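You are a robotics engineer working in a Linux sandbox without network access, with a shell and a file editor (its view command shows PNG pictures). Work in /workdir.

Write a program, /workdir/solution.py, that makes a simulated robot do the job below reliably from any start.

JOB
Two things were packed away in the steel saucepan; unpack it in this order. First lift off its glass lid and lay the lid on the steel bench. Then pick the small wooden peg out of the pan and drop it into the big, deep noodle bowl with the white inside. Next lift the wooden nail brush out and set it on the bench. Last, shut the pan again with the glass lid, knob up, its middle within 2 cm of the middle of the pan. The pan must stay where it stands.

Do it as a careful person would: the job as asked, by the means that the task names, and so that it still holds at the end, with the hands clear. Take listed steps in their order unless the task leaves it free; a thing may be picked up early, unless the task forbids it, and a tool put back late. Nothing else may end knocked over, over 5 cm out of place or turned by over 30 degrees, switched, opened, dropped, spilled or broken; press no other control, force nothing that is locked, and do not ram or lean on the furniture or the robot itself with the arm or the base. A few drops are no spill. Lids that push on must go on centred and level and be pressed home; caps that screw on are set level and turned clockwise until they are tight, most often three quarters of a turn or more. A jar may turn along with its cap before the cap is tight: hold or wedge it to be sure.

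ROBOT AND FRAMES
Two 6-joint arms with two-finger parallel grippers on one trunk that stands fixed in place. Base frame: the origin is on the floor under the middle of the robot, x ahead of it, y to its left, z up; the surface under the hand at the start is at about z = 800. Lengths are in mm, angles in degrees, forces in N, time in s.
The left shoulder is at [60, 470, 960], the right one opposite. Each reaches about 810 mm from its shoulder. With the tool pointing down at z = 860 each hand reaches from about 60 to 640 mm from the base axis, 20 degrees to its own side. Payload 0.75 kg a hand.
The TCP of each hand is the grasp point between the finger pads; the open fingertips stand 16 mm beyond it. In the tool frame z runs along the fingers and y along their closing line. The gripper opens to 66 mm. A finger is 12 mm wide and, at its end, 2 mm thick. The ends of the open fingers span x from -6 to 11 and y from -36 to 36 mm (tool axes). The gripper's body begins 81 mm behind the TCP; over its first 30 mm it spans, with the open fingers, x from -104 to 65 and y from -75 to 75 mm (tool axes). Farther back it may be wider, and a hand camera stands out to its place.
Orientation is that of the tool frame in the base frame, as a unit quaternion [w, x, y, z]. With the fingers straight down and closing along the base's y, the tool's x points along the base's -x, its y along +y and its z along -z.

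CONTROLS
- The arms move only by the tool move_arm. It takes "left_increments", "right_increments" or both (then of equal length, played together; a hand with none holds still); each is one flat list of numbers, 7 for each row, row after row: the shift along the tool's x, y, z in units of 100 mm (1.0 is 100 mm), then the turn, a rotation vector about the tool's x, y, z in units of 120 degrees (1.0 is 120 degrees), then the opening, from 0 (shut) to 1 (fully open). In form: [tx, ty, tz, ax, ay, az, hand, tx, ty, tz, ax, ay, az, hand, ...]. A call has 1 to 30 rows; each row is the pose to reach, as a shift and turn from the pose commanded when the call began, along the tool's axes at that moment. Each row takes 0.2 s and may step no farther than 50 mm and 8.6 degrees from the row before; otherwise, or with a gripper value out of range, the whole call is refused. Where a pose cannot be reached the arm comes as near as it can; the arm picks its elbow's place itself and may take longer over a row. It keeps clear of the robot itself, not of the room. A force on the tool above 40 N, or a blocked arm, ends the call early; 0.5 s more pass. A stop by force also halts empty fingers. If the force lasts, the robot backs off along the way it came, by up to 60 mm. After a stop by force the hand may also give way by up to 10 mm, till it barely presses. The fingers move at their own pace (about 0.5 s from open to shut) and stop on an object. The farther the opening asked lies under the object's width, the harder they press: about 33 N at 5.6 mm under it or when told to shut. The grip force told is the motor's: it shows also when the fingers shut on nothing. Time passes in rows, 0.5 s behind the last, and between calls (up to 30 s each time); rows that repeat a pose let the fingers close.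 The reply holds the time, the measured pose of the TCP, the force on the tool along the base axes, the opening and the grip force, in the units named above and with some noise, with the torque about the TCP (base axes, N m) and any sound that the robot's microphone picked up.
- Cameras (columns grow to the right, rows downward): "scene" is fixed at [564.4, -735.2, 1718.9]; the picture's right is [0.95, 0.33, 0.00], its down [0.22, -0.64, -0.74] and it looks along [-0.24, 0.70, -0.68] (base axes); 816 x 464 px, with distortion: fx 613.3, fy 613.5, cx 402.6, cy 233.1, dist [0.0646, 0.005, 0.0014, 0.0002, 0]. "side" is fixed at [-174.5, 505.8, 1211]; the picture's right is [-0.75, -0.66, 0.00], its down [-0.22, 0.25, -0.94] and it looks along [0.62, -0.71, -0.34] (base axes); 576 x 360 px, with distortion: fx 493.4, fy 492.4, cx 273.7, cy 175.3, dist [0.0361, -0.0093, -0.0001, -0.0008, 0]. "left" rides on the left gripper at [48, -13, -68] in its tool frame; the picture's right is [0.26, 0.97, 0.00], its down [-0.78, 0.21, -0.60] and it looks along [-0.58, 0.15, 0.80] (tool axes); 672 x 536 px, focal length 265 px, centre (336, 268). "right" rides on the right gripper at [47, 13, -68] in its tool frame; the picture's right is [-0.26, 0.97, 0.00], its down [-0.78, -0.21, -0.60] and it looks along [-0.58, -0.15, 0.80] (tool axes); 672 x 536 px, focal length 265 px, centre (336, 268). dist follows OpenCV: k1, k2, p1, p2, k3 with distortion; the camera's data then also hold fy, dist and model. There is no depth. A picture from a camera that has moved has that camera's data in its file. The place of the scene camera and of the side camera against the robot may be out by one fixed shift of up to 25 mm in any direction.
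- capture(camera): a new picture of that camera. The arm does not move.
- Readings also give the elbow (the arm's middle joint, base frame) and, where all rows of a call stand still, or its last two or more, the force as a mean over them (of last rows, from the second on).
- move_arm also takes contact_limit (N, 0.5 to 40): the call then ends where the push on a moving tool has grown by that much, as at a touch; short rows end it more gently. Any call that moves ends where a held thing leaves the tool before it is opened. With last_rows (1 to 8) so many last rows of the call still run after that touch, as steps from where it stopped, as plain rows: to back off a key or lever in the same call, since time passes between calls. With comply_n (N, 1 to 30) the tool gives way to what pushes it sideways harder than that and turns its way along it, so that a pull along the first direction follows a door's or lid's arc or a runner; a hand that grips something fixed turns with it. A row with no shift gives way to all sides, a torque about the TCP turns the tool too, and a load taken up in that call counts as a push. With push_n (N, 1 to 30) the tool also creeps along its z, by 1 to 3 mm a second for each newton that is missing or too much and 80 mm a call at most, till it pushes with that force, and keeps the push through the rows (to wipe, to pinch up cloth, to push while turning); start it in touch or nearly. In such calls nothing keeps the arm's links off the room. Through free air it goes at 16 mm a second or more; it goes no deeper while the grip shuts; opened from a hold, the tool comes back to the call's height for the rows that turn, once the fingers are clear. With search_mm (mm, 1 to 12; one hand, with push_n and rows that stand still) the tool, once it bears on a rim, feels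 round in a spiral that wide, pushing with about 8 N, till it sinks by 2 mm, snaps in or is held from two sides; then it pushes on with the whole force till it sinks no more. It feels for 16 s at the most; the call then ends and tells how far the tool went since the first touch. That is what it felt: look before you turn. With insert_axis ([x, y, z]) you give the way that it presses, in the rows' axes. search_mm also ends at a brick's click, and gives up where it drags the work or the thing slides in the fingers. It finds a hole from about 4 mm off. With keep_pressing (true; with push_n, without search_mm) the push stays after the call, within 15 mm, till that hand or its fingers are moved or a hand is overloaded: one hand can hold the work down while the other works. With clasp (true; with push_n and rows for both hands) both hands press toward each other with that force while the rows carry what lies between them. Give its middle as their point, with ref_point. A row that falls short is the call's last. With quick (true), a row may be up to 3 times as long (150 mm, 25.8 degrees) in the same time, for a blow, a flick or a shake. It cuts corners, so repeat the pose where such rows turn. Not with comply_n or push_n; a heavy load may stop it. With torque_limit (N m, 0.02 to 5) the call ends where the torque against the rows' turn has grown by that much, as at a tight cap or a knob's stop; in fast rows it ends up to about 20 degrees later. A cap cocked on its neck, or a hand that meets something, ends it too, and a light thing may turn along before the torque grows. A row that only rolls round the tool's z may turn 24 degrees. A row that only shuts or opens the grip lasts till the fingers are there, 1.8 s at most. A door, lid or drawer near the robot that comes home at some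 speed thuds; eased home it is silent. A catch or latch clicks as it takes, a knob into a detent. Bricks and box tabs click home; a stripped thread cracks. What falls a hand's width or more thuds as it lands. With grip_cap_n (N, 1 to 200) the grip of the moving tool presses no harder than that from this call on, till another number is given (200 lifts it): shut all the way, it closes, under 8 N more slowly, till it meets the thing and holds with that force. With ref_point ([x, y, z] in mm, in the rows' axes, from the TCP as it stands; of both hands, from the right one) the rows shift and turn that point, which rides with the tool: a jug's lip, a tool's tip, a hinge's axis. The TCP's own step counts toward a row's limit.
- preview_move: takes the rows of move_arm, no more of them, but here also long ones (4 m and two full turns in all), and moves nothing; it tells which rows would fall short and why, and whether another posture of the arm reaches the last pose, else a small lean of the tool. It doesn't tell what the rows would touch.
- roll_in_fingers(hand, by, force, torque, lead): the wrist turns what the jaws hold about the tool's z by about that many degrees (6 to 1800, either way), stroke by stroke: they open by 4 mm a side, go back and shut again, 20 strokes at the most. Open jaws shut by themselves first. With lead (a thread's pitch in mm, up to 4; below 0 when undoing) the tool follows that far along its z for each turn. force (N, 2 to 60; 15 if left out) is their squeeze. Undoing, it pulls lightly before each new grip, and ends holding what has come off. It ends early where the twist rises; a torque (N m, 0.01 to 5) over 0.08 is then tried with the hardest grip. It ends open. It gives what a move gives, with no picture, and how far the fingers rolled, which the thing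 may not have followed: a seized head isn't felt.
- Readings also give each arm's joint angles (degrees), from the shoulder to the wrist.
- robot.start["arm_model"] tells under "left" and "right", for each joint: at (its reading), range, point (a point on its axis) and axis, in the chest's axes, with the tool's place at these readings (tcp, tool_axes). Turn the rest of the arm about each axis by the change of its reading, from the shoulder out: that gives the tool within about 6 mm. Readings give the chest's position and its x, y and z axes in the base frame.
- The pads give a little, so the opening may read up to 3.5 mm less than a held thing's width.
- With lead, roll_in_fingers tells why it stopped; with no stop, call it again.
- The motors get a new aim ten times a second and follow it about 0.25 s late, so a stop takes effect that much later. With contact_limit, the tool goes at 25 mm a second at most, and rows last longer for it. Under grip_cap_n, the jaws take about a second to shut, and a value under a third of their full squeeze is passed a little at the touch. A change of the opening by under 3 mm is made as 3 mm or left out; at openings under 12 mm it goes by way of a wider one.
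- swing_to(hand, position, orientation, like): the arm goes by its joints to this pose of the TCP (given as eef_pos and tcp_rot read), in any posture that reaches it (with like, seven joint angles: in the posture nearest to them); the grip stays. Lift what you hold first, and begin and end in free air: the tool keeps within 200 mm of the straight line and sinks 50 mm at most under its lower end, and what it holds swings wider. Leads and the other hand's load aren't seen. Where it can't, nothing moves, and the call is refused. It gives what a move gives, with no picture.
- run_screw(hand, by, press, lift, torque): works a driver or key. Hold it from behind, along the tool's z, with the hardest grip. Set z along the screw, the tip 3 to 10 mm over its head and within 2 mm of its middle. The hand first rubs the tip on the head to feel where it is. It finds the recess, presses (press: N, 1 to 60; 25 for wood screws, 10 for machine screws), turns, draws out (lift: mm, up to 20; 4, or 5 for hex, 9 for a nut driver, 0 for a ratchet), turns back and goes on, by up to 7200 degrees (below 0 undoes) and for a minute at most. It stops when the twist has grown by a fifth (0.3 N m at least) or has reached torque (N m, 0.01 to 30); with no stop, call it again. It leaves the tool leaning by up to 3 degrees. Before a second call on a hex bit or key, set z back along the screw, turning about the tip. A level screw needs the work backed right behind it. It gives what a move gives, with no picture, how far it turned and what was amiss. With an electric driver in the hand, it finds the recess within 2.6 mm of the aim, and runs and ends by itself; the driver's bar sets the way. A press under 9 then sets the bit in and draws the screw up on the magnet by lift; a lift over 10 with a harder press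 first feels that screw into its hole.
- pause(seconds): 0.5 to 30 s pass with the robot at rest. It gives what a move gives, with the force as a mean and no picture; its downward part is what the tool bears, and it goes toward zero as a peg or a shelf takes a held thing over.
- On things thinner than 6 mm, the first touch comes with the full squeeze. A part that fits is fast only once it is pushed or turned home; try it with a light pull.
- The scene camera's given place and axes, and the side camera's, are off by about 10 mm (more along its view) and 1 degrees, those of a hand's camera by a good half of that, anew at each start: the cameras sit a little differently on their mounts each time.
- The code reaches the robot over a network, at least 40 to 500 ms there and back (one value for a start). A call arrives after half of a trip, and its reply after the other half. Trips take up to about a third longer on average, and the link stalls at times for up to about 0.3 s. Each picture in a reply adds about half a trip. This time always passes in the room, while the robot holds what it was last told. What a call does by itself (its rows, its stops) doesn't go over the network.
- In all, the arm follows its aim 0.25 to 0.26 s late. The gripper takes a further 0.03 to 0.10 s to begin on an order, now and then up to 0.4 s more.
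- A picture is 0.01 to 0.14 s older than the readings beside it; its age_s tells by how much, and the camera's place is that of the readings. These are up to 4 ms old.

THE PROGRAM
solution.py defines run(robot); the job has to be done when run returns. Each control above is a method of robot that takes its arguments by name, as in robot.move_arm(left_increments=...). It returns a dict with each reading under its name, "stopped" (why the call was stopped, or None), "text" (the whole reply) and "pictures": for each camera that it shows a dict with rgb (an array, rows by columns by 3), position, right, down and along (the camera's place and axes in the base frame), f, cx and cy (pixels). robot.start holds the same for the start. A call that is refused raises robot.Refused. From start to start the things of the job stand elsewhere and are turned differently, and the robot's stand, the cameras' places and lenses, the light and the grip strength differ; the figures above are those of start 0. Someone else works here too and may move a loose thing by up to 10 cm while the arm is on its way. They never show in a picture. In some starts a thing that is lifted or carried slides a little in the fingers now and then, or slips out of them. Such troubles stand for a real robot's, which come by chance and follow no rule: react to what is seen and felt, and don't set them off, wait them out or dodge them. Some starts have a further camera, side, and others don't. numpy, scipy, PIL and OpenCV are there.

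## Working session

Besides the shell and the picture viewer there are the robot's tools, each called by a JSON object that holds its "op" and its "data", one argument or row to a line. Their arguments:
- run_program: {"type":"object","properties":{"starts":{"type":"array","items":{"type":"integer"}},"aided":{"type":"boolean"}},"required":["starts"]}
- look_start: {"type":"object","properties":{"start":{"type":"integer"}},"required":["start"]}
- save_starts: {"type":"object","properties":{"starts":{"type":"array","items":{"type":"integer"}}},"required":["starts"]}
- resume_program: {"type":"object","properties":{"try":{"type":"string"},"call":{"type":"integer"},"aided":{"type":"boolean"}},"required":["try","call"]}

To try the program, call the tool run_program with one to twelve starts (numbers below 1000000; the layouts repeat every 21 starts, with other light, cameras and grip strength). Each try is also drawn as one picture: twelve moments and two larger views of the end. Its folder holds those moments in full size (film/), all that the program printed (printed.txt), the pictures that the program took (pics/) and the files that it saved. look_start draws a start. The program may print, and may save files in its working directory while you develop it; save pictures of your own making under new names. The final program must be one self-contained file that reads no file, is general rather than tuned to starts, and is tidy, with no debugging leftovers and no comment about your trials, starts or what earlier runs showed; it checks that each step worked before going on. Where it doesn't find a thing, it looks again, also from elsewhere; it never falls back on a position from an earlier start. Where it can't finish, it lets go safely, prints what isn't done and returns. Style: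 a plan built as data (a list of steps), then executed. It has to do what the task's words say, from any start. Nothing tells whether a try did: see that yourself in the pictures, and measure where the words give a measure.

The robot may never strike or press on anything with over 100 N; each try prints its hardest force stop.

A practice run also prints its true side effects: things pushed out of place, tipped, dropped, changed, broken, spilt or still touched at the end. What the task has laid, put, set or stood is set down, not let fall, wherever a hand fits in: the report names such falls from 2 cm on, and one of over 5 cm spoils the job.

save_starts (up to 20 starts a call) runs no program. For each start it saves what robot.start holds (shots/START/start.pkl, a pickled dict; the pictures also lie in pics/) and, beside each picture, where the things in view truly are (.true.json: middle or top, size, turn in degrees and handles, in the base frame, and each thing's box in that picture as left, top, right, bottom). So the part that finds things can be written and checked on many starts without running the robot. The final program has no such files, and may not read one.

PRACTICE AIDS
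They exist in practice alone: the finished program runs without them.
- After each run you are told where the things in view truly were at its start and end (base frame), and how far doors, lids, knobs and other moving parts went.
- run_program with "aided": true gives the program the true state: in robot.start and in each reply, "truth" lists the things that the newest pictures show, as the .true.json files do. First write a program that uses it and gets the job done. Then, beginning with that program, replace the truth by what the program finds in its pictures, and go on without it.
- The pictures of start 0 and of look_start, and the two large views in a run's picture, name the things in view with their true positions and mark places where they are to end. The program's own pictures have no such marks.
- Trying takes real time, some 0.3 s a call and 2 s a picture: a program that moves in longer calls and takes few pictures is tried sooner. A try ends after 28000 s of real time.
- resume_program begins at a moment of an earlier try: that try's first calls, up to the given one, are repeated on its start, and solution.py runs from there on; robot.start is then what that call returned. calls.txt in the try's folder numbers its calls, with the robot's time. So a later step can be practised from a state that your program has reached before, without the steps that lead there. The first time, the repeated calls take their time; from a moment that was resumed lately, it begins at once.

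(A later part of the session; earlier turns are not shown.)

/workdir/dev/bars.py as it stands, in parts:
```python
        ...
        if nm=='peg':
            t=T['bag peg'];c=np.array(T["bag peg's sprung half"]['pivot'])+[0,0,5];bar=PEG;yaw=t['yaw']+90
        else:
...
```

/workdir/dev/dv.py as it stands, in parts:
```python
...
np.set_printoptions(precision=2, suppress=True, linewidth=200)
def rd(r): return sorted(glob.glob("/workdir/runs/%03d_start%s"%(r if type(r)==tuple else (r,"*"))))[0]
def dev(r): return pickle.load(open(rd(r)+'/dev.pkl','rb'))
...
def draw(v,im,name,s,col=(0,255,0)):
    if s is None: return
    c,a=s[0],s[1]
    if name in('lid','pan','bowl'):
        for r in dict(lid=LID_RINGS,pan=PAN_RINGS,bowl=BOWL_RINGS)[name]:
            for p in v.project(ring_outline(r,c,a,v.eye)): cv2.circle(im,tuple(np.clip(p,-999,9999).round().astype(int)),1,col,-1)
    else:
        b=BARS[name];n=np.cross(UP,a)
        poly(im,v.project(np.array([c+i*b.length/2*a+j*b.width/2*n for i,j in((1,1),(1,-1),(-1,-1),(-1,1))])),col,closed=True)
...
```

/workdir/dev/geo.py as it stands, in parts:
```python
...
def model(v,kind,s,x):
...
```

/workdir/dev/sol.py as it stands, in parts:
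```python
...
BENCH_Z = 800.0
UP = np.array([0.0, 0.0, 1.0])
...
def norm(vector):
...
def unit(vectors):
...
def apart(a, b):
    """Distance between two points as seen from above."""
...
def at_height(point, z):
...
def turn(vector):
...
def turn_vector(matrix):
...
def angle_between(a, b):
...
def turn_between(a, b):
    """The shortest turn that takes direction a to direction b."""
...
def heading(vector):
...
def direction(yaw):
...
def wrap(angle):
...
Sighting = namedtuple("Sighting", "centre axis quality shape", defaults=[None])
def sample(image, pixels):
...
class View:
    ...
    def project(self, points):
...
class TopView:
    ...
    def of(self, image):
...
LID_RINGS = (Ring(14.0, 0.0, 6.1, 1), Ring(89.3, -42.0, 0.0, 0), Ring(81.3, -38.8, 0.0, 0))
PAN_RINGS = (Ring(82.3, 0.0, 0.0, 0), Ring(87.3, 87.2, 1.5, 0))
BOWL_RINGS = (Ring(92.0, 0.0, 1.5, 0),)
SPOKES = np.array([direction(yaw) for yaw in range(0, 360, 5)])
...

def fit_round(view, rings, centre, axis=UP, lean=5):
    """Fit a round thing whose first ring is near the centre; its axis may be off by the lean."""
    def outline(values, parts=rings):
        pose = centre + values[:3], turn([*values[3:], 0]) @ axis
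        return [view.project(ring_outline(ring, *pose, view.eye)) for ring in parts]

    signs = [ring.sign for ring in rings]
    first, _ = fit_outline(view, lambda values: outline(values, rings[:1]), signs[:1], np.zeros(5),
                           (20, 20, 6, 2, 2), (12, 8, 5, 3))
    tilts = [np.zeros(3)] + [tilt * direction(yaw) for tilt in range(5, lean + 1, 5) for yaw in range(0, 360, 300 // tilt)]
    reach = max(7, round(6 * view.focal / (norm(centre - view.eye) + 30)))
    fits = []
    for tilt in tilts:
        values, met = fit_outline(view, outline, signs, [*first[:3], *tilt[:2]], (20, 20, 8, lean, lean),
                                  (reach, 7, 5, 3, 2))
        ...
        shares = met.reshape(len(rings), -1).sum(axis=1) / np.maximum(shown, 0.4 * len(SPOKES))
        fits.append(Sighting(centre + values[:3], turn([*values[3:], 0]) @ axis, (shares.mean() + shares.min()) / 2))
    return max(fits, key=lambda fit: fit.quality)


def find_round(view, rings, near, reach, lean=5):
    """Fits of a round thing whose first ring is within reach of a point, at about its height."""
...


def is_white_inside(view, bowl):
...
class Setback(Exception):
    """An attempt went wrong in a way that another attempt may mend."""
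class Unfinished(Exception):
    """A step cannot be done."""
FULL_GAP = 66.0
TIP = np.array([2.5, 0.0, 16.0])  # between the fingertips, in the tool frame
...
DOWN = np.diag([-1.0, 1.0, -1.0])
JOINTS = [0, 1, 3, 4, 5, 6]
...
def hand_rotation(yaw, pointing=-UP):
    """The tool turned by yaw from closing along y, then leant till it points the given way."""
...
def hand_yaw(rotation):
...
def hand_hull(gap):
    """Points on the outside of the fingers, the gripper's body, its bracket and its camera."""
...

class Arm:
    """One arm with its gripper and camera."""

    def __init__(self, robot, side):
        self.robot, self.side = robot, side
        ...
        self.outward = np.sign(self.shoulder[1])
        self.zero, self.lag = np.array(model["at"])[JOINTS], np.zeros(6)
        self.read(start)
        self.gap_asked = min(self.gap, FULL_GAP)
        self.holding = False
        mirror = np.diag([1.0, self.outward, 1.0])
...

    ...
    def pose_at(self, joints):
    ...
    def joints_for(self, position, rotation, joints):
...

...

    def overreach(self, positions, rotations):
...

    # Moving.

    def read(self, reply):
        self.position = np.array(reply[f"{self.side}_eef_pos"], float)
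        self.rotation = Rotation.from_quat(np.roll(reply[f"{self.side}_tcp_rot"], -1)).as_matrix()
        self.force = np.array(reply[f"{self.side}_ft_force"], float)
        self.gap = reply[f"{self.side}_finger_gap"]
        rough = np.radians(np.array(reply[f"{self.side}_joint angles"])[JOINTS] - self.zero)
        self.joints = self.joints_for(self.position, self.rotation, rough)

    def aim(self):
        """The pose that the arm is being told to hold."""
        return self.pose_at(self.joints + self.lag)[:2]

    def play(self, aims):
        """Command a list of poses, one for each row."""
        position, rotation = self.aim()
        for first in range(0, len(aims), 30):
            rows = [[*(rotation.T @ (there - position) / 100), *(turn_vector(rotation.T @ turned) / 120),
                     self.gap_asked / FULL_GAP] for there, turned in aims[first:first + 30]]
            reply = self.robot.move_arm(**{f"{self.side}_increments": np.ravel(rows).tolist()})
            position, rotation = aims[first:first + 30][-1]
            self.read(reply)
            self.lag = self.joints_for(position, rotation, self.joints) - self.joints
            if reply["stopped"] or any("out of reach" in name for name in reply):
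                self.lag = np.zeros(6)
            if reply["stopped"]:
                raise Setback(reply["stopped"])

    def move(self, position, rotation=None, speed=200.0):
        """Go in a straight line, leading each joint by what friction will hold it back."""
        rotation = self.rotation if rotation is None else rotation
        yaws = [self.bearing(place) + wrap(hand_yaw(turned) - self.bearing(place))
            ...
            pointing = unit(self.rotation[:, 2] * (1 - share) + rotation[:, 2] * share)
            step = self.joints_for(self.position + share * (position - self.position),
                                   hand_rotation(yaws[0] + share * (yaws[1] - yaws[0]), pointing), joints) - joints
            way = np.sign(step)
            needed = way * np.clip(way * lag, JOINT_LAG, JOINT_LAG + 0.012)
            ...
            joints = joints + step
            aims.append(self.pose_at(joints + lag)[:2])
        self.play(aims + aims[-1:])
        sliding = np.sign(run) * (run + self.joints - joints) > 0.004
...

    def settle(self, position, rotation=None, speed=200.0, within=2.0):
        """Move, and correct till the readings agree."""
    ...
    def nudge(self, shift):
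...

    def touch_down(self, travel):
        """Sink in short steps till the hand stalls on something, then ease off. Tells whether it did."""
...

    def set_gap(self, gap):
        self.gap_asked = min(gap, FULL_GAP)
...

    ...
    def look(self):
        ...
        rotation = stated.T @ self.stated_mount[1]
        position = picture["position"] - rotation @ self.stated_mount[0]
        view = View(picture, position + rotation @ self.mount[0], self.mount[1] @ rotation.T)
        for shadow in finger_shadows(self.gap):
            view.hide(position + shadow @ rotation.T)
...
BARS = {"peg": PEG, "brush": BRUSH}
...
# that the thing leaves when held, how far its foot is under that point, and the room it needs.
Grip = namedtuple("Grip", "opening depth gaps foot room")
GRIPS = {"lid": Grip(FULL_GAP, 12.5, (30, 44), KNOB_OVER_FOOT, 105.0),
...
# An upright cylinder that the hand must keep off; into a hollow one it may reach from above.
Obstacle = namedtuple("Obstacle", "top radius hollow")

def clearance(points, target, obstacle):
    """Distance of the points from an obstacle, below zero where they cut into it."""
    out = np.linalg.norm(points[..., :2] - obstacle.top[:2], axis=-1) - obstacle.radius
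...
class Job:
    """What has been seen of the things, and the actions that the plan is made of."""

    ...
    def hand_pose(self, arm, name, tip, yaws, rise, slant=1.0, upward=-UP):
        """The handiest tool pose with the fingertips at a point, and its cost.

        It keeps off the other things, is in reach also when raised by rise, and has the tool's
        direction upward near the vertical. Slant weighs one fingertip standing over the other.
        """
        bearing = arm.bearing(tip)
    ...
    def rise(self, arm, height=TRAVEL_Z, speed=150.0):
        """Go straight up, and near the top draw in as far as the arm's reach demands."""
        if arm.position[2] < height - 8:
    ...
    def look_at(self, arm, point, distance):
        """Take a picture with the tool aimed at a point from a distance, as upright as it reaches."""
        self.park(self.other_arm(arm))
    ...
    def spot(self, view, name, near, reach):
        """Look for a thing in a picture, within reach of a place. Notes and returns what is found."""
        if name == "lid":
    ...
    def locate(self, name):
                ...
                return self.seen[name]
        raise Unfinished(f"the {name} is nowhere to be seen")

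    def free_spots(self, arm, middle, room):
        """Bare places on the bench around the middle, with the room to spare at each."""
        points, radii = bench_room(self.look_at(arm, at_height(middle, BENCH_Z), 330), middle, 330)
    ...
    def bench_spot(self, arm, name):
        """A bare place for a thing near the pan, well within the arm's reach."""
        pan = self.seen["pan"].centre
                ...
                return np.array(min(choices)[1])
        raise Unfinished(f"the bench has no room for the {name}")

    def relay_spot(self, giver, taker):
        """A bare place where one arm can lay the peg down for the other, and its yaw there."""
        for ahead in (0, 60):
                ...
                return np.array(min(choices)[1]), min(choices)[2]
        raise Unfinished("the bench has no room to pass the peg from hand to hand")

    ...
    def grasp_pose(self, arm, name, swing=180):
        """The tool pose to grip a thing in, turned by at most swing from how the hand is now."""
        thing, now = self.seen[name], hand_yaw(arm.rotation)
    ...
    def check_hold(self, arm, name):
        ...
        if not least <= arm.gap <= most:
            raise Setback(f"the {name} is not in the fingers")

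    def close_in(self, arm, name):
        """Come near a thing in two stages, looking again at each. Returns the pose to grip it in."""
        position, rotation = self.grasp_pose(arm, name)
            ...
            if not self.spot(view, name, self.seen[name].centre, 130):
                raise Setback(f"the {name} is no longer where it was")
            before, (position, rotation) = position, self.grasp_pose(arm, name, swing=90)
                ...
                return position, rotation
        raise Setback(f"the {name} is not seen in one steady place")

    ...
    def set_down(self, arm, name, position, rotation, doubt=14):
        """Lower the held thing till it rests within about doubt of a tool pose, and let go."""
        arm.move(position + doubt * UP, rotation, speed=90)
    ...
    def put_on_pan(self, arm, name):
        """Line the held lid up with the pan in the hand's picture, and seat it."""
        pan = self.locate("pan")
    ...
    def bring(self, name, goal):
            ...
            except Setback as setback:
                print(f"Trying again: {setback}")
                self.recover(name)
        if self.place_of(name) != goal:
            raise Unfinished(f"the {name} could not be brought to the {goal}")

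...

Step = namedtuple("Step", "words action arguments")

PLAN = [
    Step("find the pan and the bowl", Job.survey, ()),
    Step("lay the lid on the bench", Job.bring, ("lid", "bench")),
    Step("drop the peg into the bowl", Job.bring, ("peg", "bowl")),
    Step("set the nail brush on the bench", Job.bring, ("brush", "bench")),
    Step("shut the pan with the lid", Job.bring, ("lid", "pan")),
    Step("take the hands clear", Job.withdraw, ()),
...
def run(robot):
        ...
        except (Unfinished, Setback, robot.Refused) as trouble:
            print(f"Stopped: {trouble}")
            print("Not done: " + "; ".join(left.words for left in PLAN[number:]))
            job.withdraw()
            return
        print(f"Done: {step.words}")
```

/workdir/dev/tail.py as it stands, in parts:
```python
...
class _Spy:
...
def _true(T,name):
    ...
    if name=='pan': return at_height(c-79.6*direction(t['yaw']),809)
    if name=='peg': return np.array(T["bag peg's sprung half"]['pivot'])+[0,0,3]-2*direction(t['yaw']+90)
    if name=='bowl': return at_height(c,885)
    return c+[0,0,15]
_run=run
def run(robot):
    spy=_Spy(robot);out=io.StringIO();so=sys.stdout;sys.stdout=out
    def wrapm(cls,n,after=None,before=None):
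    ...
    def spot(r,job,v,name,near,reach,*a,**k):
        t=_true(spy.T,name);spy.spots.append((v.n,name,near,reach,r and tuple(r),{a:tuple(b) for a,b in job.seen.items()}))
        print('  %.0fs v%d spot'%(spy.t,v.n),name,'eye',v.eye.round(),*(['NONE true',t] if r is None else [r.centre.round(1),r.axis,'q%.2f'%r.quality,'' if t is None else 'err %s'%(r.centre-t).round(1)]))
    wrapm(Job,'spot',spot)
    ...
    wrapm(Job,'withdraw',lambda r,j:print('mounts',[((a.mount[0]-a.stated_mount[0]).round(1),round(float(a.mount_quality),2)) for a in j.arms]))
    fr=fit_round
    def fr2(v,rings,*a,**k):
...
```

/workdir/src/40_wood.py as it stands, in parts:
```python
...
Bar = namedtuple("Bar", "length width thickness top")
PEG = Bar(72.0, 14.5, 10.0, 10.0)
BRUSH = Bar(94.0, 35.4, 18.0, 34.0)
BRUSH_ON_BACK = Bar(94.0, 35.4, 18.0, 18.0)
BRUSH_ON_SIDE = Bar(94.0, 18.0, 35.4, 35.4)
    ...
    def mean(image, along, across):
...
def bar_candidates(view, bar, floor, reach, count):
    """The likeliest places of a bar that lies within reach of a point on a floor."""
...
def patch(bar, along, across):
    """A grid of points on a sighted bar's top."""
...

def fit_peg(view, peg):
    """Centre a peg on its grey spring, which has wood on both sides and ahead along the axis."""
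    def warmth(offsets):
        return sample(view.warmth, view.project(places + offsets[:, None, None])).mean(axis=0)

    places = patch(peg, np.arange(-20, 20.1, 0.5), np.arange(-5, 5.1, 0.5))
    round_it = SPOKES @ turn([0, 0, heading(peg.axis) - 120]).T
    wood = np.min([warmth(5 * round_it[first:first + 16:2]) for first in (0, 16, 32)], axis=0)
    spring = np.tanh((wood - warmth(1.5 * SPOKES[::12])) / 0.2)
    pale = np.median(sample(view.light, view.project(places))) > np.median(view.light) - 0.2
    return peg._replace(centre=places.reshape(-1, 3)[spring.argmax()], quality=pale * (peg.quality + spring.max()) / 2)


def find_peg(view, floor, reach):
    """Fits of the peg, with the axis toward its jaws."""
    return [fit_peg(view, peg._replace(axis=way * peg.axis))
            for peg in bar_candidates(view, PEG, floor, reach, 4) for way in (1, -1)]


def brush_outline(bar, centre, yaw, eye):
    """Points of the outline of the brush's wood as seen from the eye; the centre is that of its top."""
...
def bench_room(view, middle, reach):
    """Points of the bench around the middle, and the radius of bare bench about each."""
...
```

```bash
cd /workdir && python3 - <<'E'
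def sub(path,a,b,n=1):
    s=open(path).read();assert s.count(a)>=1,(path,a);open(path,'w').write(s.replace(a,b))
p='src/40_wood.py';s=open(p).read()
i,j=s.index('def fit_peg'),s.index('def brush_outline')
s=s[:i]+'''def fit_peg(view, peg):
    """Centre a peg on its grey spring, and point its axis away from the notch in its tail."""
    def warmth(points):
        return sample(view.warmth, view.project(points))

    places = patch(peg, np.arange(-20, 20.1, 0.5), np.arange(-5, 5.1, 0.5)).reshape(-1, 1, 3)
    wood = warmth(places + 5 * SPOKES[::2]).reshape(-1, 3, 12).mean(axis=2).min(axis=1)
    spring = np.tanh((wood - warmth(places + 1.5 * SPOKES[::12]).mean(axis=1)) / 0.2)
    pale = np.median(sample(view.light, view.project(places))) > np.median(view.light) - 0.3
    peg = peg._replace(centre=places[spring.argmax(), 0], quality=(0.6 + 0.4 * pale) * (peg.quality + spring.max()) / 2)
    ahead, behind = (warmth(patch(peg, way * np.arange(10.0, 26), np.array([-1.5, 1.5]))).mean() for way in (1, -1))
    return peg._replace(axis=peg.axis if ahead > behind else -peg.axis)


def find_peg(view, floor, reach):
    return [fit_peg(view, peg) for peg in bar_candidates(view, PEG, floor, reach, 4)]


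'''+s[j:]
open(p,'w').write(s)

p='src/30_round.py'
sub(p,'''        fits.append(Sighting(centre + values[:3], turn([*values[3:], 0]) @ axis, (shares.mean() + shares.min()) / 2))
''','''        quality = (shares.mean() + shares.min()) / 2
        fits.append(Sighting(centre + values[:3], turn([*values[3:], 0]) @ axis, quality, rings))
''')
sub(p,'def fit_round(view, rings, centre, axis=UP, lean=5):','def fit_round(view, rings, centre, axis, lean):')
sub(p,'def find_round(view, rings, near, reach, lean=5):','def find_round(view, rings, near, reach, lean):')

p='src/50_arm.py'
sub(p,'''        self.zero, self.lag = np.array(model["at"])[JOINTS], np.zeros(6)
''','''        self.zero, self.lag, self.tilt = np.array(model["at"])[JOINTS], np.zeros(6), np.zeros(3)
''')
sub(p,'''    # Moving.
''','''    def askew(self, position):
        """The turn from how the hand is read to how it truly stands."""
        return turn(turn([0, 0, self.bearing(position)]) @ self.tilt)

    def true_up(self, seen, true):
        """Learn the hand's tilt from a direction as its camera saw it and as it truly is."""
        self.tilt += turn_vector(turn_between(seen, true)) @ turn([0, 0, self.bearing(self.position)])
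        self.rotation = self.askew(self.position) @ self.pose_at(self.joints)[1]

    # Moving.
''')
s=open(p).read()
i,j=s.index('    def read(self'),s.index('    def move(self')
s=s[:i]+'''    def read(self, reply):
        rotation = Rotation.from_quat(np.roll(reply[f"{self.side}_tcp_rot"], -1)).as_matrix()
        self.position = np.array(reply[f"{self.side}_eef_pos"], float)
        self.rotation = self.askew(self.position) @ rotation
        self.force = np.array(reply[f"{self.side}_ft_force"], float)
        self.gap = reply[f"{self.side}_finger_gap"]
        rough = np.radians(np.array(reply[f"{self.side}_joint angles"])[JOINTS] - self.zero)
        self.joints = self.joints_for(self.position, rotation, rough)

    def aim(self):
        """The pose that the arm is being told to hold."""
        return self.pose_at(self.joints + self.lag)[:2]

    def play(self, aims):
        """Command one pose after the other."""
        position, rotation = self.aim()
        aims = list(in_short_steps((position, rotation), aims))
        for first in range(0, len(aims), 30):
            rows = [[*(rotation.T @ (there - position) / 100), *(turn_vector(rotation.T @ turned) / 120),
                     self.gap_asked / FULL_GAP] for there, turned in aims[first:first + 30]]
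            reply = self.robot.move_arm(**{f"{self.side}_increments": np.ravel(rows).tolist()})
            position, rotation = aims[first:first + 30][-1]
            self.read(reply)
            self.lag = np.clip(self.joints_for(position, rotation, self.joints) - self.joints, -0.1, 0.1)
            if reply["stopped"] or any("out of reach" in name for name in reply):
                self.lag = np.zeros(6)
            if reply["stopped"]:
                raise Setback(reply["stopped"])

'''+s[j:]
s=s.replace('''            step = self.joints_for(self.position + share * (position - self.position),
                                   hand_rotation(yaws[0] + share * (yaws[1] - yaws[0]), pointing), joints) - joints
''','''            there = self.position + share * (position - self.position)
            turned = self.askew(there).T @ hand_rotation(yaws[0] + share * (yaws[1] - yaws[0]), pointing)
            step = self.joints_for(there, turned, joints) - joints
''').replace('''            aims.append(self.pose_at(joints + lag)[:2])
''','''            lead = self.pose_at(joints)[2] @ lag
            aims.append((there + lead[:3], turn(np.degrees(lead[3:])) @ turned))
''')
i,j=s.index('    def touch_down'),s.index('    def set_gap')
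s=s[:i]+'''    def touch_down(self, goal, way=-UP):
        """Creep along a way to the goal. Where the hand stalls on something before, ease off and tell so."""
        step = 2.5
        left, forces = [np.dot(goal - self.position, way)], [self.force[2]]
        while left[-1] > step / 2 and len(left) * step < left[0] + 30:
            aside = goal - self.position - left[-1] * way
            self.nudge(step * way + np.clip(aside / 2, -1, 1))
            left.append(np.dot(goal - self.position, way))
            forces.append(self.force[2])
            if len(left) > 2:
                stall = 2 * step - (left[-3] - left[-1])
                if forces[-1] > 22 or (stall > 2.5 and forces[-1] > max(10, forces[-3] + 4)):
                    self.play([self.pose_at(self.joints)[:2]] * 2)
                    return True
        return False

'''+s[j:]
s=s.replace('''        position = picture["position"] - rotation @ self.stated_mount[0]
''','''        position = picture["position"] - rotation @ self.stated_mount[0]
        rotation = self.askew(position) @ rotation
''').replace('''class Arm:
''','''def in_short_steps(pose, aims):
    """The aims that follow on a pose, with more of them between where one row would not get there."""
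    for aim in aims:
        shift, twist = aim[0] - pose[0], turn_vector(aim[1] @ pose[1].T)
        count = int(max(norm(shift) / 48, norm(twist) / 8.2)) + 1
        for share in np.arange(1, count + 1) / count:
            yield pose[0] + share * shift, turn(share * twist) @ pose[1]
        pose = aim


class Arm:
''')
open(p,'w').write(s)
E
cat > src/60_job.py <<'E'
# ---------------------------------------------------------------- the job

PAN_FLOOR_Z = BENCH_Z + 9
PAN_DEPTH = 90.0
BOWL_RIM_Z = BENCH_Z + 85
KNOB_OVER_FOOT = 53.0
KNOB_OVER_PAN_FLOOR = 135.5
TRAVEL_Z = BENCH_Z + 190  # at this height an empty hand clears all that stands on the bench's front
DROP_REACH = 705.0
LIFTING_SPEED = 40.0
ATTEMPTS = 8

LEAST_QUALITY = {"lid": 0.62, "pan": 0.6, "bowl": 0.75, "peg": 0.35, "brush": 0.64}
LEAST_QUALITY_ELSEWHERE = 0.62

# The opening to come down with, how deep the fingertips go under the sighted point, the gaps
# that the thing leaves when held, how far its foot is under that point, and the room it needs.
Grip = namedtuple("Grip", "opening depth gaps foot room")
GRIPS = {LID_RINGS: Grip(FULL_GAP, 12.5, (30, 44), KNOB_OVER_FOOT, 105.0),
         PEG: Grip(32.0, 8.0, (5, 21), PEG.top, 48.0),
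         BRUSH: Grip(52.0, 20.0, (24, 42), BRUSH.top, 68.0),
         BRUSH_ON_BACK: Grip(48.0, 16.0, (24, 42), BRUSH_ON_BACK.top, 68.0),
         BRUSH_ON_SIDE: Grip(60.0, 24.0, (12, 40), BRUSH_ON_SIDE.top, 68.0)}

# An upright cone that the hand must keep off: the middle and the radius of its top, and by how much
# it narrows for each mm downward. Where it narrows at all it is a vessel, open from above.
Obstacle = namedtuple("Obstacle", "top radius flare")


def clearance(points, target, obstacle):
    """Distance of the points from an obstacle, below zero where they cut into it."""
    over = points[..., 2] - obstacle.top[2]
    out = (np.linalg.norm(points[..., :2] - obstacle.top[:2], axis=-1)
           - obstacle.radius - obstacle.flare * np.minimum(over, 0))
    if obstacle.flare and apart(target, obstacle.top) < obstacle.radius - 8:
        out = -6 - out
    return np.hypot(np.maximum(out, 0), np.maximum(over, 0)) + np.minimum(np.maximum(out, over), 0)


class Job:
    """What has been seen of the things, and the actions that the plan is made of."""

    def __init__(self, robot):
        self.robot = robot
        self.arms = [Arm(robot, "left"), Arm(robot, "right")]
        self.seen = {}
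        self.picked_at = None

    # Choosing arms and poses.

    def nearest_arm(self, point):
        return min(self.arms, key=lambda arm: apart(arm.shoulder, point))

    def other_arm(self, arm):
        return self.arms[1 - self.arms.index(arm)]

    def grip(self, name):
        return GRIPS[self.seen[name].shape]

    def obstacles(self, but):
        found = []
        for name, (centre, axis, _, _) in self.seen.items():
            if name == but:
                continue
            if name == "pan":
                found.append(Obstacle(centre + PAN_DEPTH * unit(axis + UP), 90, 0.04))
            elif name == "bowl":
                found.append(Obstacle(centre, 95, 0.35))
            elif name == "lid":
                found += [Obstacle(centre + 6 * axis, 20, 0), Obstacle(centre - 28 * axis, 90, 0)]
            elif name == "brush":
                found += [Obstacle(centre + along * axis, 17, 0) for along in (-30, -15, 0, 15, 30)]
        return found

    def hand_pose(self, arm, name, tip, yaws, rise, slant=1.0, upward=-UP):
        """The handiest tool pose with the fingertips at a point, and its cost.

        It keeps off the other things, is in reach also when raised by rise, and has the tool's
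        direction upward near the vertical. Slant weighs one fingertip standing over the other.
        """
        bearing = arm.bearing(tip)
        leans = np.array([lean * direction(bearing - 90 + way) for lean in range(0, 51, 4)
                          for way in (range(0, 360, 20) if 0 < lean < 30 else [0])])
        upright = np.array([hand_rotation(yaw) for yaw in yaws])
        rotations = turn(leans)[:, None] @ upright
        positions = tip - rotations @ TIP
        hull = positions[..., None, :] + hand_hull(self.grip(name).opening) @ rotations.swapaxes(-1, -2)
        twist = abs(wrap(np.array(yaws) - bearing))
        cost = (np.degrees(np.arccos(np.clip(rotations[..., 2, :] @ upward, -1, 1))) / 10
                + twist / 120 + np.maximum(twist - 150, 0)
                + slant * 8 * abs(rotations[..., 2, 1])
                + np.maximum(arm.overreach(positions + rise * UP, rotations), 0) / 2)
        crowding = [np.maximum(10 - clearance(hull, tip, obstacle).min(axis=-1), 0) for obstacle in self.obstacles(name)]
        cost += np.max(crowding, axis=0, initial=0) ** 2 / 12
        best = np.unravel_index(cost.argmin(), cost.shape)
        return positions[best], rotations[best], cost[best]

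    # Getting about.

    def rise(self, arm, height=TRAVEL_Z, speed=150.0):
        """Go straight up, and near the top draw in as far as the arm's reach demands."""
        if arm.position[2] < height - 8:
            above = at_height(arm.position, height)
            inward = 1.2 * max(arm.overreach(above, arm.rotation) - 10, 0) * direction(arm.bearing(above))
            if norm(inward) > 0 and arm.position[2] < BENCH_Z + 110:
                arm.move(at_height(above, BENCH_Z + 130), speed=speed)
            arm.settle(above - inward, speed=speed, within=8)

    def park(self, arm):
        rest = np.array([250.0, arm.shoulder[1], BENCH_Z + 290])
        if norm(arm.position - rest) > 30:
            self.rise(arm)
            arm.move(rest, DOWN)

    def look_at(self, arm, point, distance):
        """Take a picture with the tool aimed at a point from a distance, as upright as it reaches."""
        self.park(self.other_arm(arm))
        for lean in range(0, 51, 3):
            rotation = turn(lean * direction(arm.bearing(point) - 90)) @ DOWN
            position = point - distance * rotation[:, 2]
            position[2] = max(position[2], TRAVEL_Z)
            if arm.overreach(position, rotation) <= 0:
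                break
        self.rise(arm)
        if not arm.holding:
            arm.gap_asked = FULL_GAP
        if norm(position - arm.position) > 15 or norm(turn_vector(rotation @ arm.rotation.T)) > 6:
            arm.move(position, rotation)
        return arm.look()

    # Finding things.

    def floor_under(self, point):
        """The point that a small thing at this place lies on."""
        pan, bowl = self.seen["pan"], self.seen["bowl"]
        if apart(point, pan.centre) < 84:
            return at_height(point, pan.centre[2] - np.dot(pan.axis[:2], (point - pan.centre)[:2]))
        return at_height(point, BENCH_Z + (15 if apart(point, bowl.centre) < 60 else 0))

    def fits(self, view, name, near, reach):
        if name == "lid":
            heights = (PAN_FLOOR_Z + KNOB_OVER_PAN_FLOOR, BENCH_Z + KNOB_OVER_FOOT)
            return [fit for z in heights if z < view.eye[2] - 70
                    for fit in find_round(view, LID_RINGS, at_height(near, z), reach, lean=10)]
        if name == "pan":  # the shut lid told its axis better than its own rim does
            axis = self.seen["pan"].axis
            return [fit._replace(axis=axis) if angle_between(fit.axis, axis) < 3 else fit
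                    for fit in find_round(view, PAN_RINGS, at_height(near, PAN_FLOOR_Z), reach, lean=5)]
        if name == "bowl":
            return [fit for fit in find_round(view, BOWL_RINGS, at_height(near, BOWL_RIM_Z), reach, lean=4)
                    if is_white_inside(view, fit) and apart(fit.centre, self.seen["pan"].centre) > 150]
        return {"peg": find_peg, "brush": find_brush}[name](view, self.floor_under(near), reach)

    def spot(self, view, name, near, reach, least=0.0):
        """Look for a thing in a picture, within reach of a place. Notes and returns what is found."""
        best = max(self.fits(view, name, near, reach), key=lambda fit: fit.quality, default=None)
        if best is None or best.quality < max(least, LEAST_QUALITY[name]):
            return None
        self.seen[name] = best
        return best

    def locate(self, name):
        """Find a thing, first where it is expected and then all along the bench. Returns the view of it."""
        places = [np.array([x, y, BENCH_Z]) for x in (370, 460) for y in (150, -150, 380, -380, 0, 580, -580)]
        expected = self.seen.get(name, self.seen["pan"] if name in ("peg", "brush") else None)
        if expected:
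            view = self.look_at(self.nearest_arm(expected.centre), expected.centre, 170)
            if self.spot(view, name, expected.centre, 140):
                return view
            places.sort(key=lambda place: apart(place, expected.centre))
        elif name == "bowl":
            places.sort(key=lambda place: apart(place, self.seen["pan"].centre) < 120)
        for place in places:
            view = self.look_at(self.nearest_arm(place), place, 320)
            if self.spot(view, name, place, 220, LEAST_QUALITY_ELSEWHERE):
                return view
        raise Unfinished(f"the {name} is nowhere to be seen")

    def level_hand(self, name):
        """Learn how a hand is tilted from how a thing seems to drift as the hand draws away from it."""
        for _ in range(3):
            self.locate(name)
            arm, hands, things = self.nearest_arm(self.seen[name].centre), [], []
            for distance in (250, 0, 250):
                near = self.seen[name].centre
                if self.spot(self.look_at(arm, near, distance), name, near, 60):
                    hands.append(arm.position)
                    things.append(self.seen[name].centre)
            if len(things) == 3 and apart(things[0], things[2]) < 6:
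                travel = hands[2] - hands[1]
                arm.true_up(travel - (things[2] - things[1]), travel)
                return

    def free_spots(self, arm, middle, room):
        """Bare places on the bench around the middle, with the room to spare at each."""
        points, radii = bench_room(self.look_at(arm, at_height(middle, BENCH_Z), 330), middle, 330)
        points, radii = points[::5, ::5].reshape(-1, 3), radii[::5, ::5].ravel()
        for obstacle in self.obstacles(None):
            radii = np.minimum(radii, np.linalg.norm((points - obstacle.top)[:, :2], axis=1) - obstacle.radius)
        return points[radii >= room], radii[radii >= room] - room

    def bench_spot(self, arm, name):
        """A bare place for a thing near the pan, well within the arm's reach."""
        pan = self.seen["pan"].centre
        for ahead, aside in ((0, 290), (50, 280), (20, 420), (0, -150)):
            points, spare = self.free_spots(arm, pan + [ahead, aside * arm.outward, 0], self.grip(name).room)
            choices = [(apart(point, pan) - 4 * min(extra, 25), tuple(point)) for point, extra in zip(points, spare)
                       if apart(point, arm.shoulder) < 500 and point[0] > pan[0]]
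            if choices:
                return np.array(min(choices)[1])
        raise Unfinished(f"the bench has no room for the {name}")

    def relay_spot(self, giver, taker):
        """A bare place where one arm can lay the peg down for the other, and its yaw there."""
        for ahead in (0, 60):
            points, spare = self.free_spots(taker, np.array([self.seen["pan"].centre[0] + ahead, 0, 0]), GRIPS[PEG].room)
            choices = []
            for point, extra in list(zip(points, spare))[::2]:
                if max(apart(point, arm.shoulder) for arm in self.arms) < 660:
                    yaw = taker.bearing(point)
                    cost = (self.hand_pose(giver, "peg", point, (yaw, yaw + 180), 110, slant=0.3)[2]
                            + self.hand_pose(taker, "peg", point, (yaw,), 110)[2])
                    choices.append((cost - min(extra, 25) / 6, tuple(point), yaw))
            if choices:
                return np.array(min(choices)[1]), min(choices)[2]
        raise Unfinished("the bench has no room to pass the peg from hand to hand")

    def pan_under_lid(self, view):
        """The pan's floor as seen through the lid, and how far from it the lid's axis would have it."""
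        lid = self.seen["lid"]
        foot = lid.centre - KNOB_OVER_PAN_FLOOR * lid.axis
        floor = fit_round(view, PAN_RINGS[:1], foot, lid.axis, lean=2)
        return floor._replace(axis=lid.axis), foot - floor.centre

    def place_of(self, name):
        """Look for a thing and tell where it rests: in or on the pan, in the bowl or on the bench."""
        view = self.locate(name)
        thing, pan, bowl = self.seen[name], self.seen["pan"], self.seen["bowl"]
        if name != "lid":
            if apart(thing.centre, pan.centre) < 84:
                return "pan"
            return "bowl" if apart(thing.centre, bowl.centre) < 70 else "bench"
        if thing.centre[2] < BENCH_Z + KNOB_OVER_FOOT + 15:
            return "bench" if angle_between(thing.axis, UP) < 8 else None
        floor, misfit = self.pan_under_lid(view)
        if floor.quality > LEAST_QUALITY["pan"] and norm(misfit) < 6:
            return "pan"
        # A lid that rides on the rim shows that the rim lies farther the other way than was thought.
        self.seen["pan"] = pan._replace(axis=unit(PAN_DEPTH * pan.axis - 1.5 * unit(at_height(misfit, 0))))
        return None

    # Handling things.

    def grasp_pose(self, arm, name, swing=180):
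        """The tool pose to grip a thing in, turned by at most swing from how the hand is now."""
        thing, depth, now = self.seen[name], self.grip(name).depth, hand_yaw(arm.rotation)
        if name == "lid":
            return self.hand_pose(arm, name, thing.centre - depth * thing.axis, (0,), 60)[:2]
        tip = thing.centre - depth * UP + (3 * thing.axis if name == "peg" else 0)
        yaws = [yaw for yaw in heading(thing.axis) + np.array([0, 180]) if abs(wrap(yaw - now)) <= swing]
        return self.hand_pose(arm, name, tip, yaws, 110)[:2]

    def check_hold(self, arm, name):
        least, most = self.grip(name).gaps
        if not least <= arm.gap <= most:
            raise Setback(f"the {name} is not in the fingers")

    def close_in(self, arm, name):
        """Come near a thing in two stages, looking again at each. Returns the pose to grip it in."""
        position, rotation = self.grasp_pose(arm, name)
        high, near = max(BENCH_Z + 150, position[2] + 85), False
        for _ in range(10):
            over = self.grip(name).depth + 28 if near else high - position[2]
            arm.gap_asked = self.grip(name).opening
            arm.settle(position + over * rotation[:, 2] / rotation[2, 2], rotation, within=3)
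            view, pan = arm.look(), self.seen["pan"].centre
            if name != "lid" and not near and apart(position, pan) < 100:
                self.spot(view, "pan", pan, 40)
                if name == "peg":
                    self.spot(view, "brush", pan, 60)
            if not self.spot(view, name, self.seen[name].centre, 130):
                raise Setback(f"the {name} is no longer where it was")
            before, (position, rotation) = position + rotation @ TIP, self.grasp_pose(arm, name, swing=90)
            shift = apart(before, position + rotation @ TIP)
            if shift > 20 or norm(turn_vector(rotation @ arm.rotation.T)) > 25:
                self.rise(arm, high)
                (position, rotation), near = self.grasp_pose(arm, name), False
            elif near and shift < 7:
                return position, rotation
            else:
                near = True
        raise Setback(f"the {name} is not seen in one steady place")

    def pick(self, arm, name):
        """Grip a thing and lift it over the pan's rim. Returns which way is up on it, in the tool frame."""
        self.park(self.other_arm(arm))
        self.rise(arm)
        position, rotation = self.close_in(arm, name)
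        grip, way = self.grip(name), rotation[:, 2]
        arm.settle(position - (grip.depth + 15) * way, rotation, speed=60, within=1.5)
        arm.move(position - (grip.depth + 6) * way, rotation, speed=30)
        to_floor = grip.foot - grip.depth < 5
        if arm.touch_down(position + 14 * to_floor * way, way):
            if arm.position[2] > position[2] + 15:
                raise Setback(f"the fingers met something before they were round the {name}")
            arm.settle(arm.position + 1.5 * UP, rotation, speed=5, within=1.2)
        arm.set_gap(0)
        arm.holding, self.picked_at = name, (arm.position, arm.rotation)
        self.check_hold(arm, name)
        upward = arm.rotation.T @ self.seen[name].axis if name == "lid" else unit(arm.rotation[2] * [1, 0, 1])
        if name == "peg":
            arm.move(arm.position + 3 * UP - 6 * self.seen[name].axis, speed=15)
        self.rise(arm, self.carrying_height(name), speed=LIFTING_SPEED)
        self.check_hold(arm, name)
        return upward

    def carrying_height(self, name):
        return PAN_FLOOR_Z + PAN_DEPTH + 42 + max(self.grip(name).foot - self.grip(name).depth, 15)

    def carry(self, arm, position, rotation):
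        """Take the held thing to above a tool pose."""
        height = self.carrying_height(arm.holding)
        self.rise(arm, height, speed=LIFTING_SPEED)
        arm.settle(at_height(position, height), rotation, speed=150, within=6)
        self.check_hold(arm, arm.holding)

    def let_go(self, arm):
        name, arm.holding = arm.holding, None
        self.seen[name] = self.seen[name]._replace(centre=arm.position + arm.rotation @ TIP + self.grip(name).depth * UP)
        arm.set_gap(self.grip(name).opening)
        self.rise(arm, max(TRAVEL_Z, arm.position[2] + 45))

    def set_down(self, arm, position, rotation, doubt=18):
        """Lower the held thing till it rests within about doubt of a tool pose, and let go."""
        arm.move(position + doubt * UP, rotation, speed=90)
        touched = arm.touch_down(position - 22 * UP)
        self.check_hold(arm, arm.holding)
        if not touched:
            raise Setback(f"the {arm.holding} met nothing to rest on")
        self.let_go(arm)

    def put_on_bench(self, arm, name, spot=None, yaws=(0, -45, 45, -90, 90)):
        spot = self.bench_spot(arm, name) if spot is None else spot
        upward = self.pick(arm, name)
        grip = self.grip(name)
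        position, rotation, _ = self.hand_pose(arm, name, spot + (grip.foot - grip.depth) * UP, yaws, 135, 0.3, upward)
        self.carry(arm, position, rotation)
        self.set_down(arm, position, rotation)

    def drop_pose(self, arm):
        bowl, yaws = self.seen["bowl"].centre, (arm.bearing(self.seen["bowl"].centre),)
        short = np.clip(apart(bowl, arm.shoulder) - 620, 0, 25) * direction(arm.bearing(bowl))
        poses = [self.hand_pose(arm, arm.holding, at_height(bowl - short, BOWL_RIM_Z + height), yaws, 60 - height)
                 for height in (-25, -10, 5, 20)]
        return min(enumerate(poses), key=lambda pose: pose[1][2] + 0.3 * pose[0])[1][:2]

    def put_in_bowl(self, arm, name):
        """Drop a thing into the bowl; where that is out of the arm's reach, pass it to the other arm."""
        bowl, thing = self.seen["bowl"].centre, self.seen[name].centre
        taker = self.nearest_arm(bowl)
        if apart(thing, self.seen["pan"].centre) > 84 and apart(thing, taker.shoulder) < 660:
            arm = taker
        if apart(bowl, arm.shoulder) > DROP_REACH:
            spot, yaw = self.relay_spot(arm, taker)
            self.put_on_bench(arm, name, spot, (yaw, yaw + 180))
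            return
        self.pick(arm, name)
        if not self.spot(self.look_at(arm, bowl, 170), "bowl", bowl, 140):
            self.locate("bowl")
            self.park(self.other_arm(arm))
        for _ in range(4):
            bowl = self.seen["bowl"].centre
            if apart(bowl, arm.shoulder) > DROP_REACH + 25:
                raise Setback("the bowl has been moved out of reach")
            self.carry(arm, *self.drop_pose(arm))
            self.spot(arm.look(), "bowl", bowl, 130)
            if apart(bowl, self.seen["bowl"].centre) < 20:
                break
        arm.settle(*self.drop_pose(arm), speed=100, within=6)
        self.check_hold(arm, name)
        self.let_go(arm)
        self.seen[name] = self.seen[name]._replace(centre=at_height(self.seen["bowl"].centre, BENCH_Z + 60))

    def put_on_pan(self, arm, name):
        """Line the held lid up with the pan in the hand's picture, and seat it."""
        self.locate("pan")
        upward = self.pick(arm, name)
        pan, knob = self.seen["pan"], TIP - self.grip(name).depth * UP  # knob and upward are in the tool frame
        for stage in range(7):
            tilt = turn_between(arm.rotation @ upward, pan.axis)
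            rotation = tilt @ arm.rotation
            position = pan.centre + KNOB_OVER_PAN_FLOOR * pan.axis - rotation @ knob
            if stage == 0:
                self.carry(arm, position, rotation)
            elif stage > 1 and apart(position, arm.position) < 2 and norm(turn_vector(tilt)) < 1.5:
                break
            else:
                arm.settle(position + 22 * UP, rotation, speed=40, within=1.5)
            view = arm.look()
            lid = fit_round(view, LID_RINGS, arm.position + arm.rotation @ knob, arm.rotation @ upward, lean=15)
            floor = fit_round(view, PAN_RINGS[:1], pan.centre, pan.axis, lean=1)
            if lid.quality < LEAST_QUALITY["lid"] or floor.quality < LEAST_QUALITY["pan"]:
                raise Setback("the lid and the pan are not seen one over the other")
            knob, upward = arm.rotation.T @ (lid.centre - arm.position), arm.rotation.T @ lid.axis
            pan = pan._replace(centre=floor.centre)
        self.set_down(arm, position, rotation, doubt=14)

    def recover(self):
        """Leave the hands empty and in free air; what one still holds goes back where it came from."""
        for arm in self.arms:
            if arm.holding:
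                position, rotation = self.picked_at
                arm.set_gap(0)
                if arm.gap > 4 and norm(arm.position - position) > 6:
                    if apart(arm.position, position) > 15:
                        self.rise(arm, self.carrying_height(arm.holding))
                        arm.settle(at_height(position, arm.position[2]), rotation, speed=100)
                    arm.touch_down(position)
                self.let_go(arm)
            self.rise(arm)

    # The actions of the plan.

    def find_pan(self):
        self.level_hand("lid")
        self.seen["pan"], _ = self.pan_under_lid(self.locate("lid"))

    def find_bowl(self):
        self.level_hand("bowl")
        self.locate("bowl")

    def bring(self, name, goal):
        """Put a thing at its goal, again and again till it is seen to rest there."""
        put = {"bench": self.put_on_bench, "bowl": self.put_in_bowl, "pan": self.put_on_pan}[goal]
        placed = False
        for attempt in range(ATTEMPTS + 1):
            try:
                self.recover()
                if self.place_of(name) == goal and (placed or goal == "bowl"):
                    return
                if attempt < ATTEMPTS:
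                    placed = False
                    put(self.nearest_arm(self.seen[name].centre), name)
                    placed = True
            except (Setback, self.robot.Refused) as setback:
                print(f"Trying again: {setback}")
        raise Unfinished(f"the {name} could not be brought to the {goal}")

    def withdraw(self):
        for _ in range(3):
            try:
                self.recover()
                for arm in self.arms:
                    self.park(arm)
                return
            except (Setback, self.robot.Refused) as setback:
                print(f"Trying again: {setback}")
        print("The hands are not back at their resting places")


Step = namedtuple("Step", "words action arguments")

PLAN = [
    Step("find the pan", Job.find_pan, ()),
    Step("find the bowl", Job.find_bowl, ()),
    Step("lay the lid on the bench", Job.bring, ("lid", "bench")),
    Step("see how the nail brush lies in the pan", Job.locate, ("brush",)),
    Step("drop the peg into the bowl", Job.bring, ("peg", "bowl")),
    Step("set the nail brush on the bench", Job.bring, ("brush", "bench")),
    Step("shut the pan with the lid", Job.bring, ("lid", "pan")),
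]


def run(robot):
    job = Job(robot)
    for number, step in enumerate(PLAN):
        try:
            step.action(job, *step.arguments)
        except (Unfinished, Setback, robot.Refused) as trouble:
            print(f"Stopped: {trouble}")
            print("Not done: " + "; ".join(left.words for left in PLAN[number:]))
            break
        print(f"Done: {step.words}")
    job.withdraw()
E
sed -i 's/self.holding = False/self.holding = None/' src/50_arm.py
python3 - <<'E'
s=open('/workdir/dev/dv.py').read()
s=s.replace("b=BARS[name];","b=s[3] if len(s)>3 else BARS[name];").replace("def rd(r)","BARS=dict(peg=PEG,brush=BRUSH)\ndef rd(r)").replace("b=s[3] if","b=Bar(*s[3]) if")
open('/workdir/dev/dv.py','w').write(s)
s=open('/workdir/dev/tail.py').read()
s=s.replace("r and tuple(r),{a:tuple(b) for a,b in job.seen.items()}","r and _pl(r),{a:_pl(b) for a,b in job.seen.items()}")
s=s.replace("_run=run\n","_pl=lambda r:(*r[:3],tuple(r[3]) if isinstance(r[3],Bar) else None)\n_run=run\n")
s=s.replace("+[0,0,3]-2*direction(t['yaw']+90)","+[0,0,5]").replace("return c+[0,0,15]","return c+[0,0,17 if t['tilt']<120 else 1]")
s=s.replace("'q%.2f'%r.quality,'' if t","'q%.2f'%r.quality+({BRUSH_ON_BACK:' BACK',BRUSH_ON_SIDE:' SIDE'}.get(r.shape,'')),'' if t")
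s=s.replace("    fr=fit_round","    wrapm(Arm,'true_up',lambda r,a,*x:print('  tilt',a.side,a.tilt))\n    fr=fit_round")
open('/workdir/dev/tail.py','w').write(s)
E
./build.sh dev && python3 -m pyflakes dev/sol.py 2>/dev/null | head
```

```text
(no output)
```

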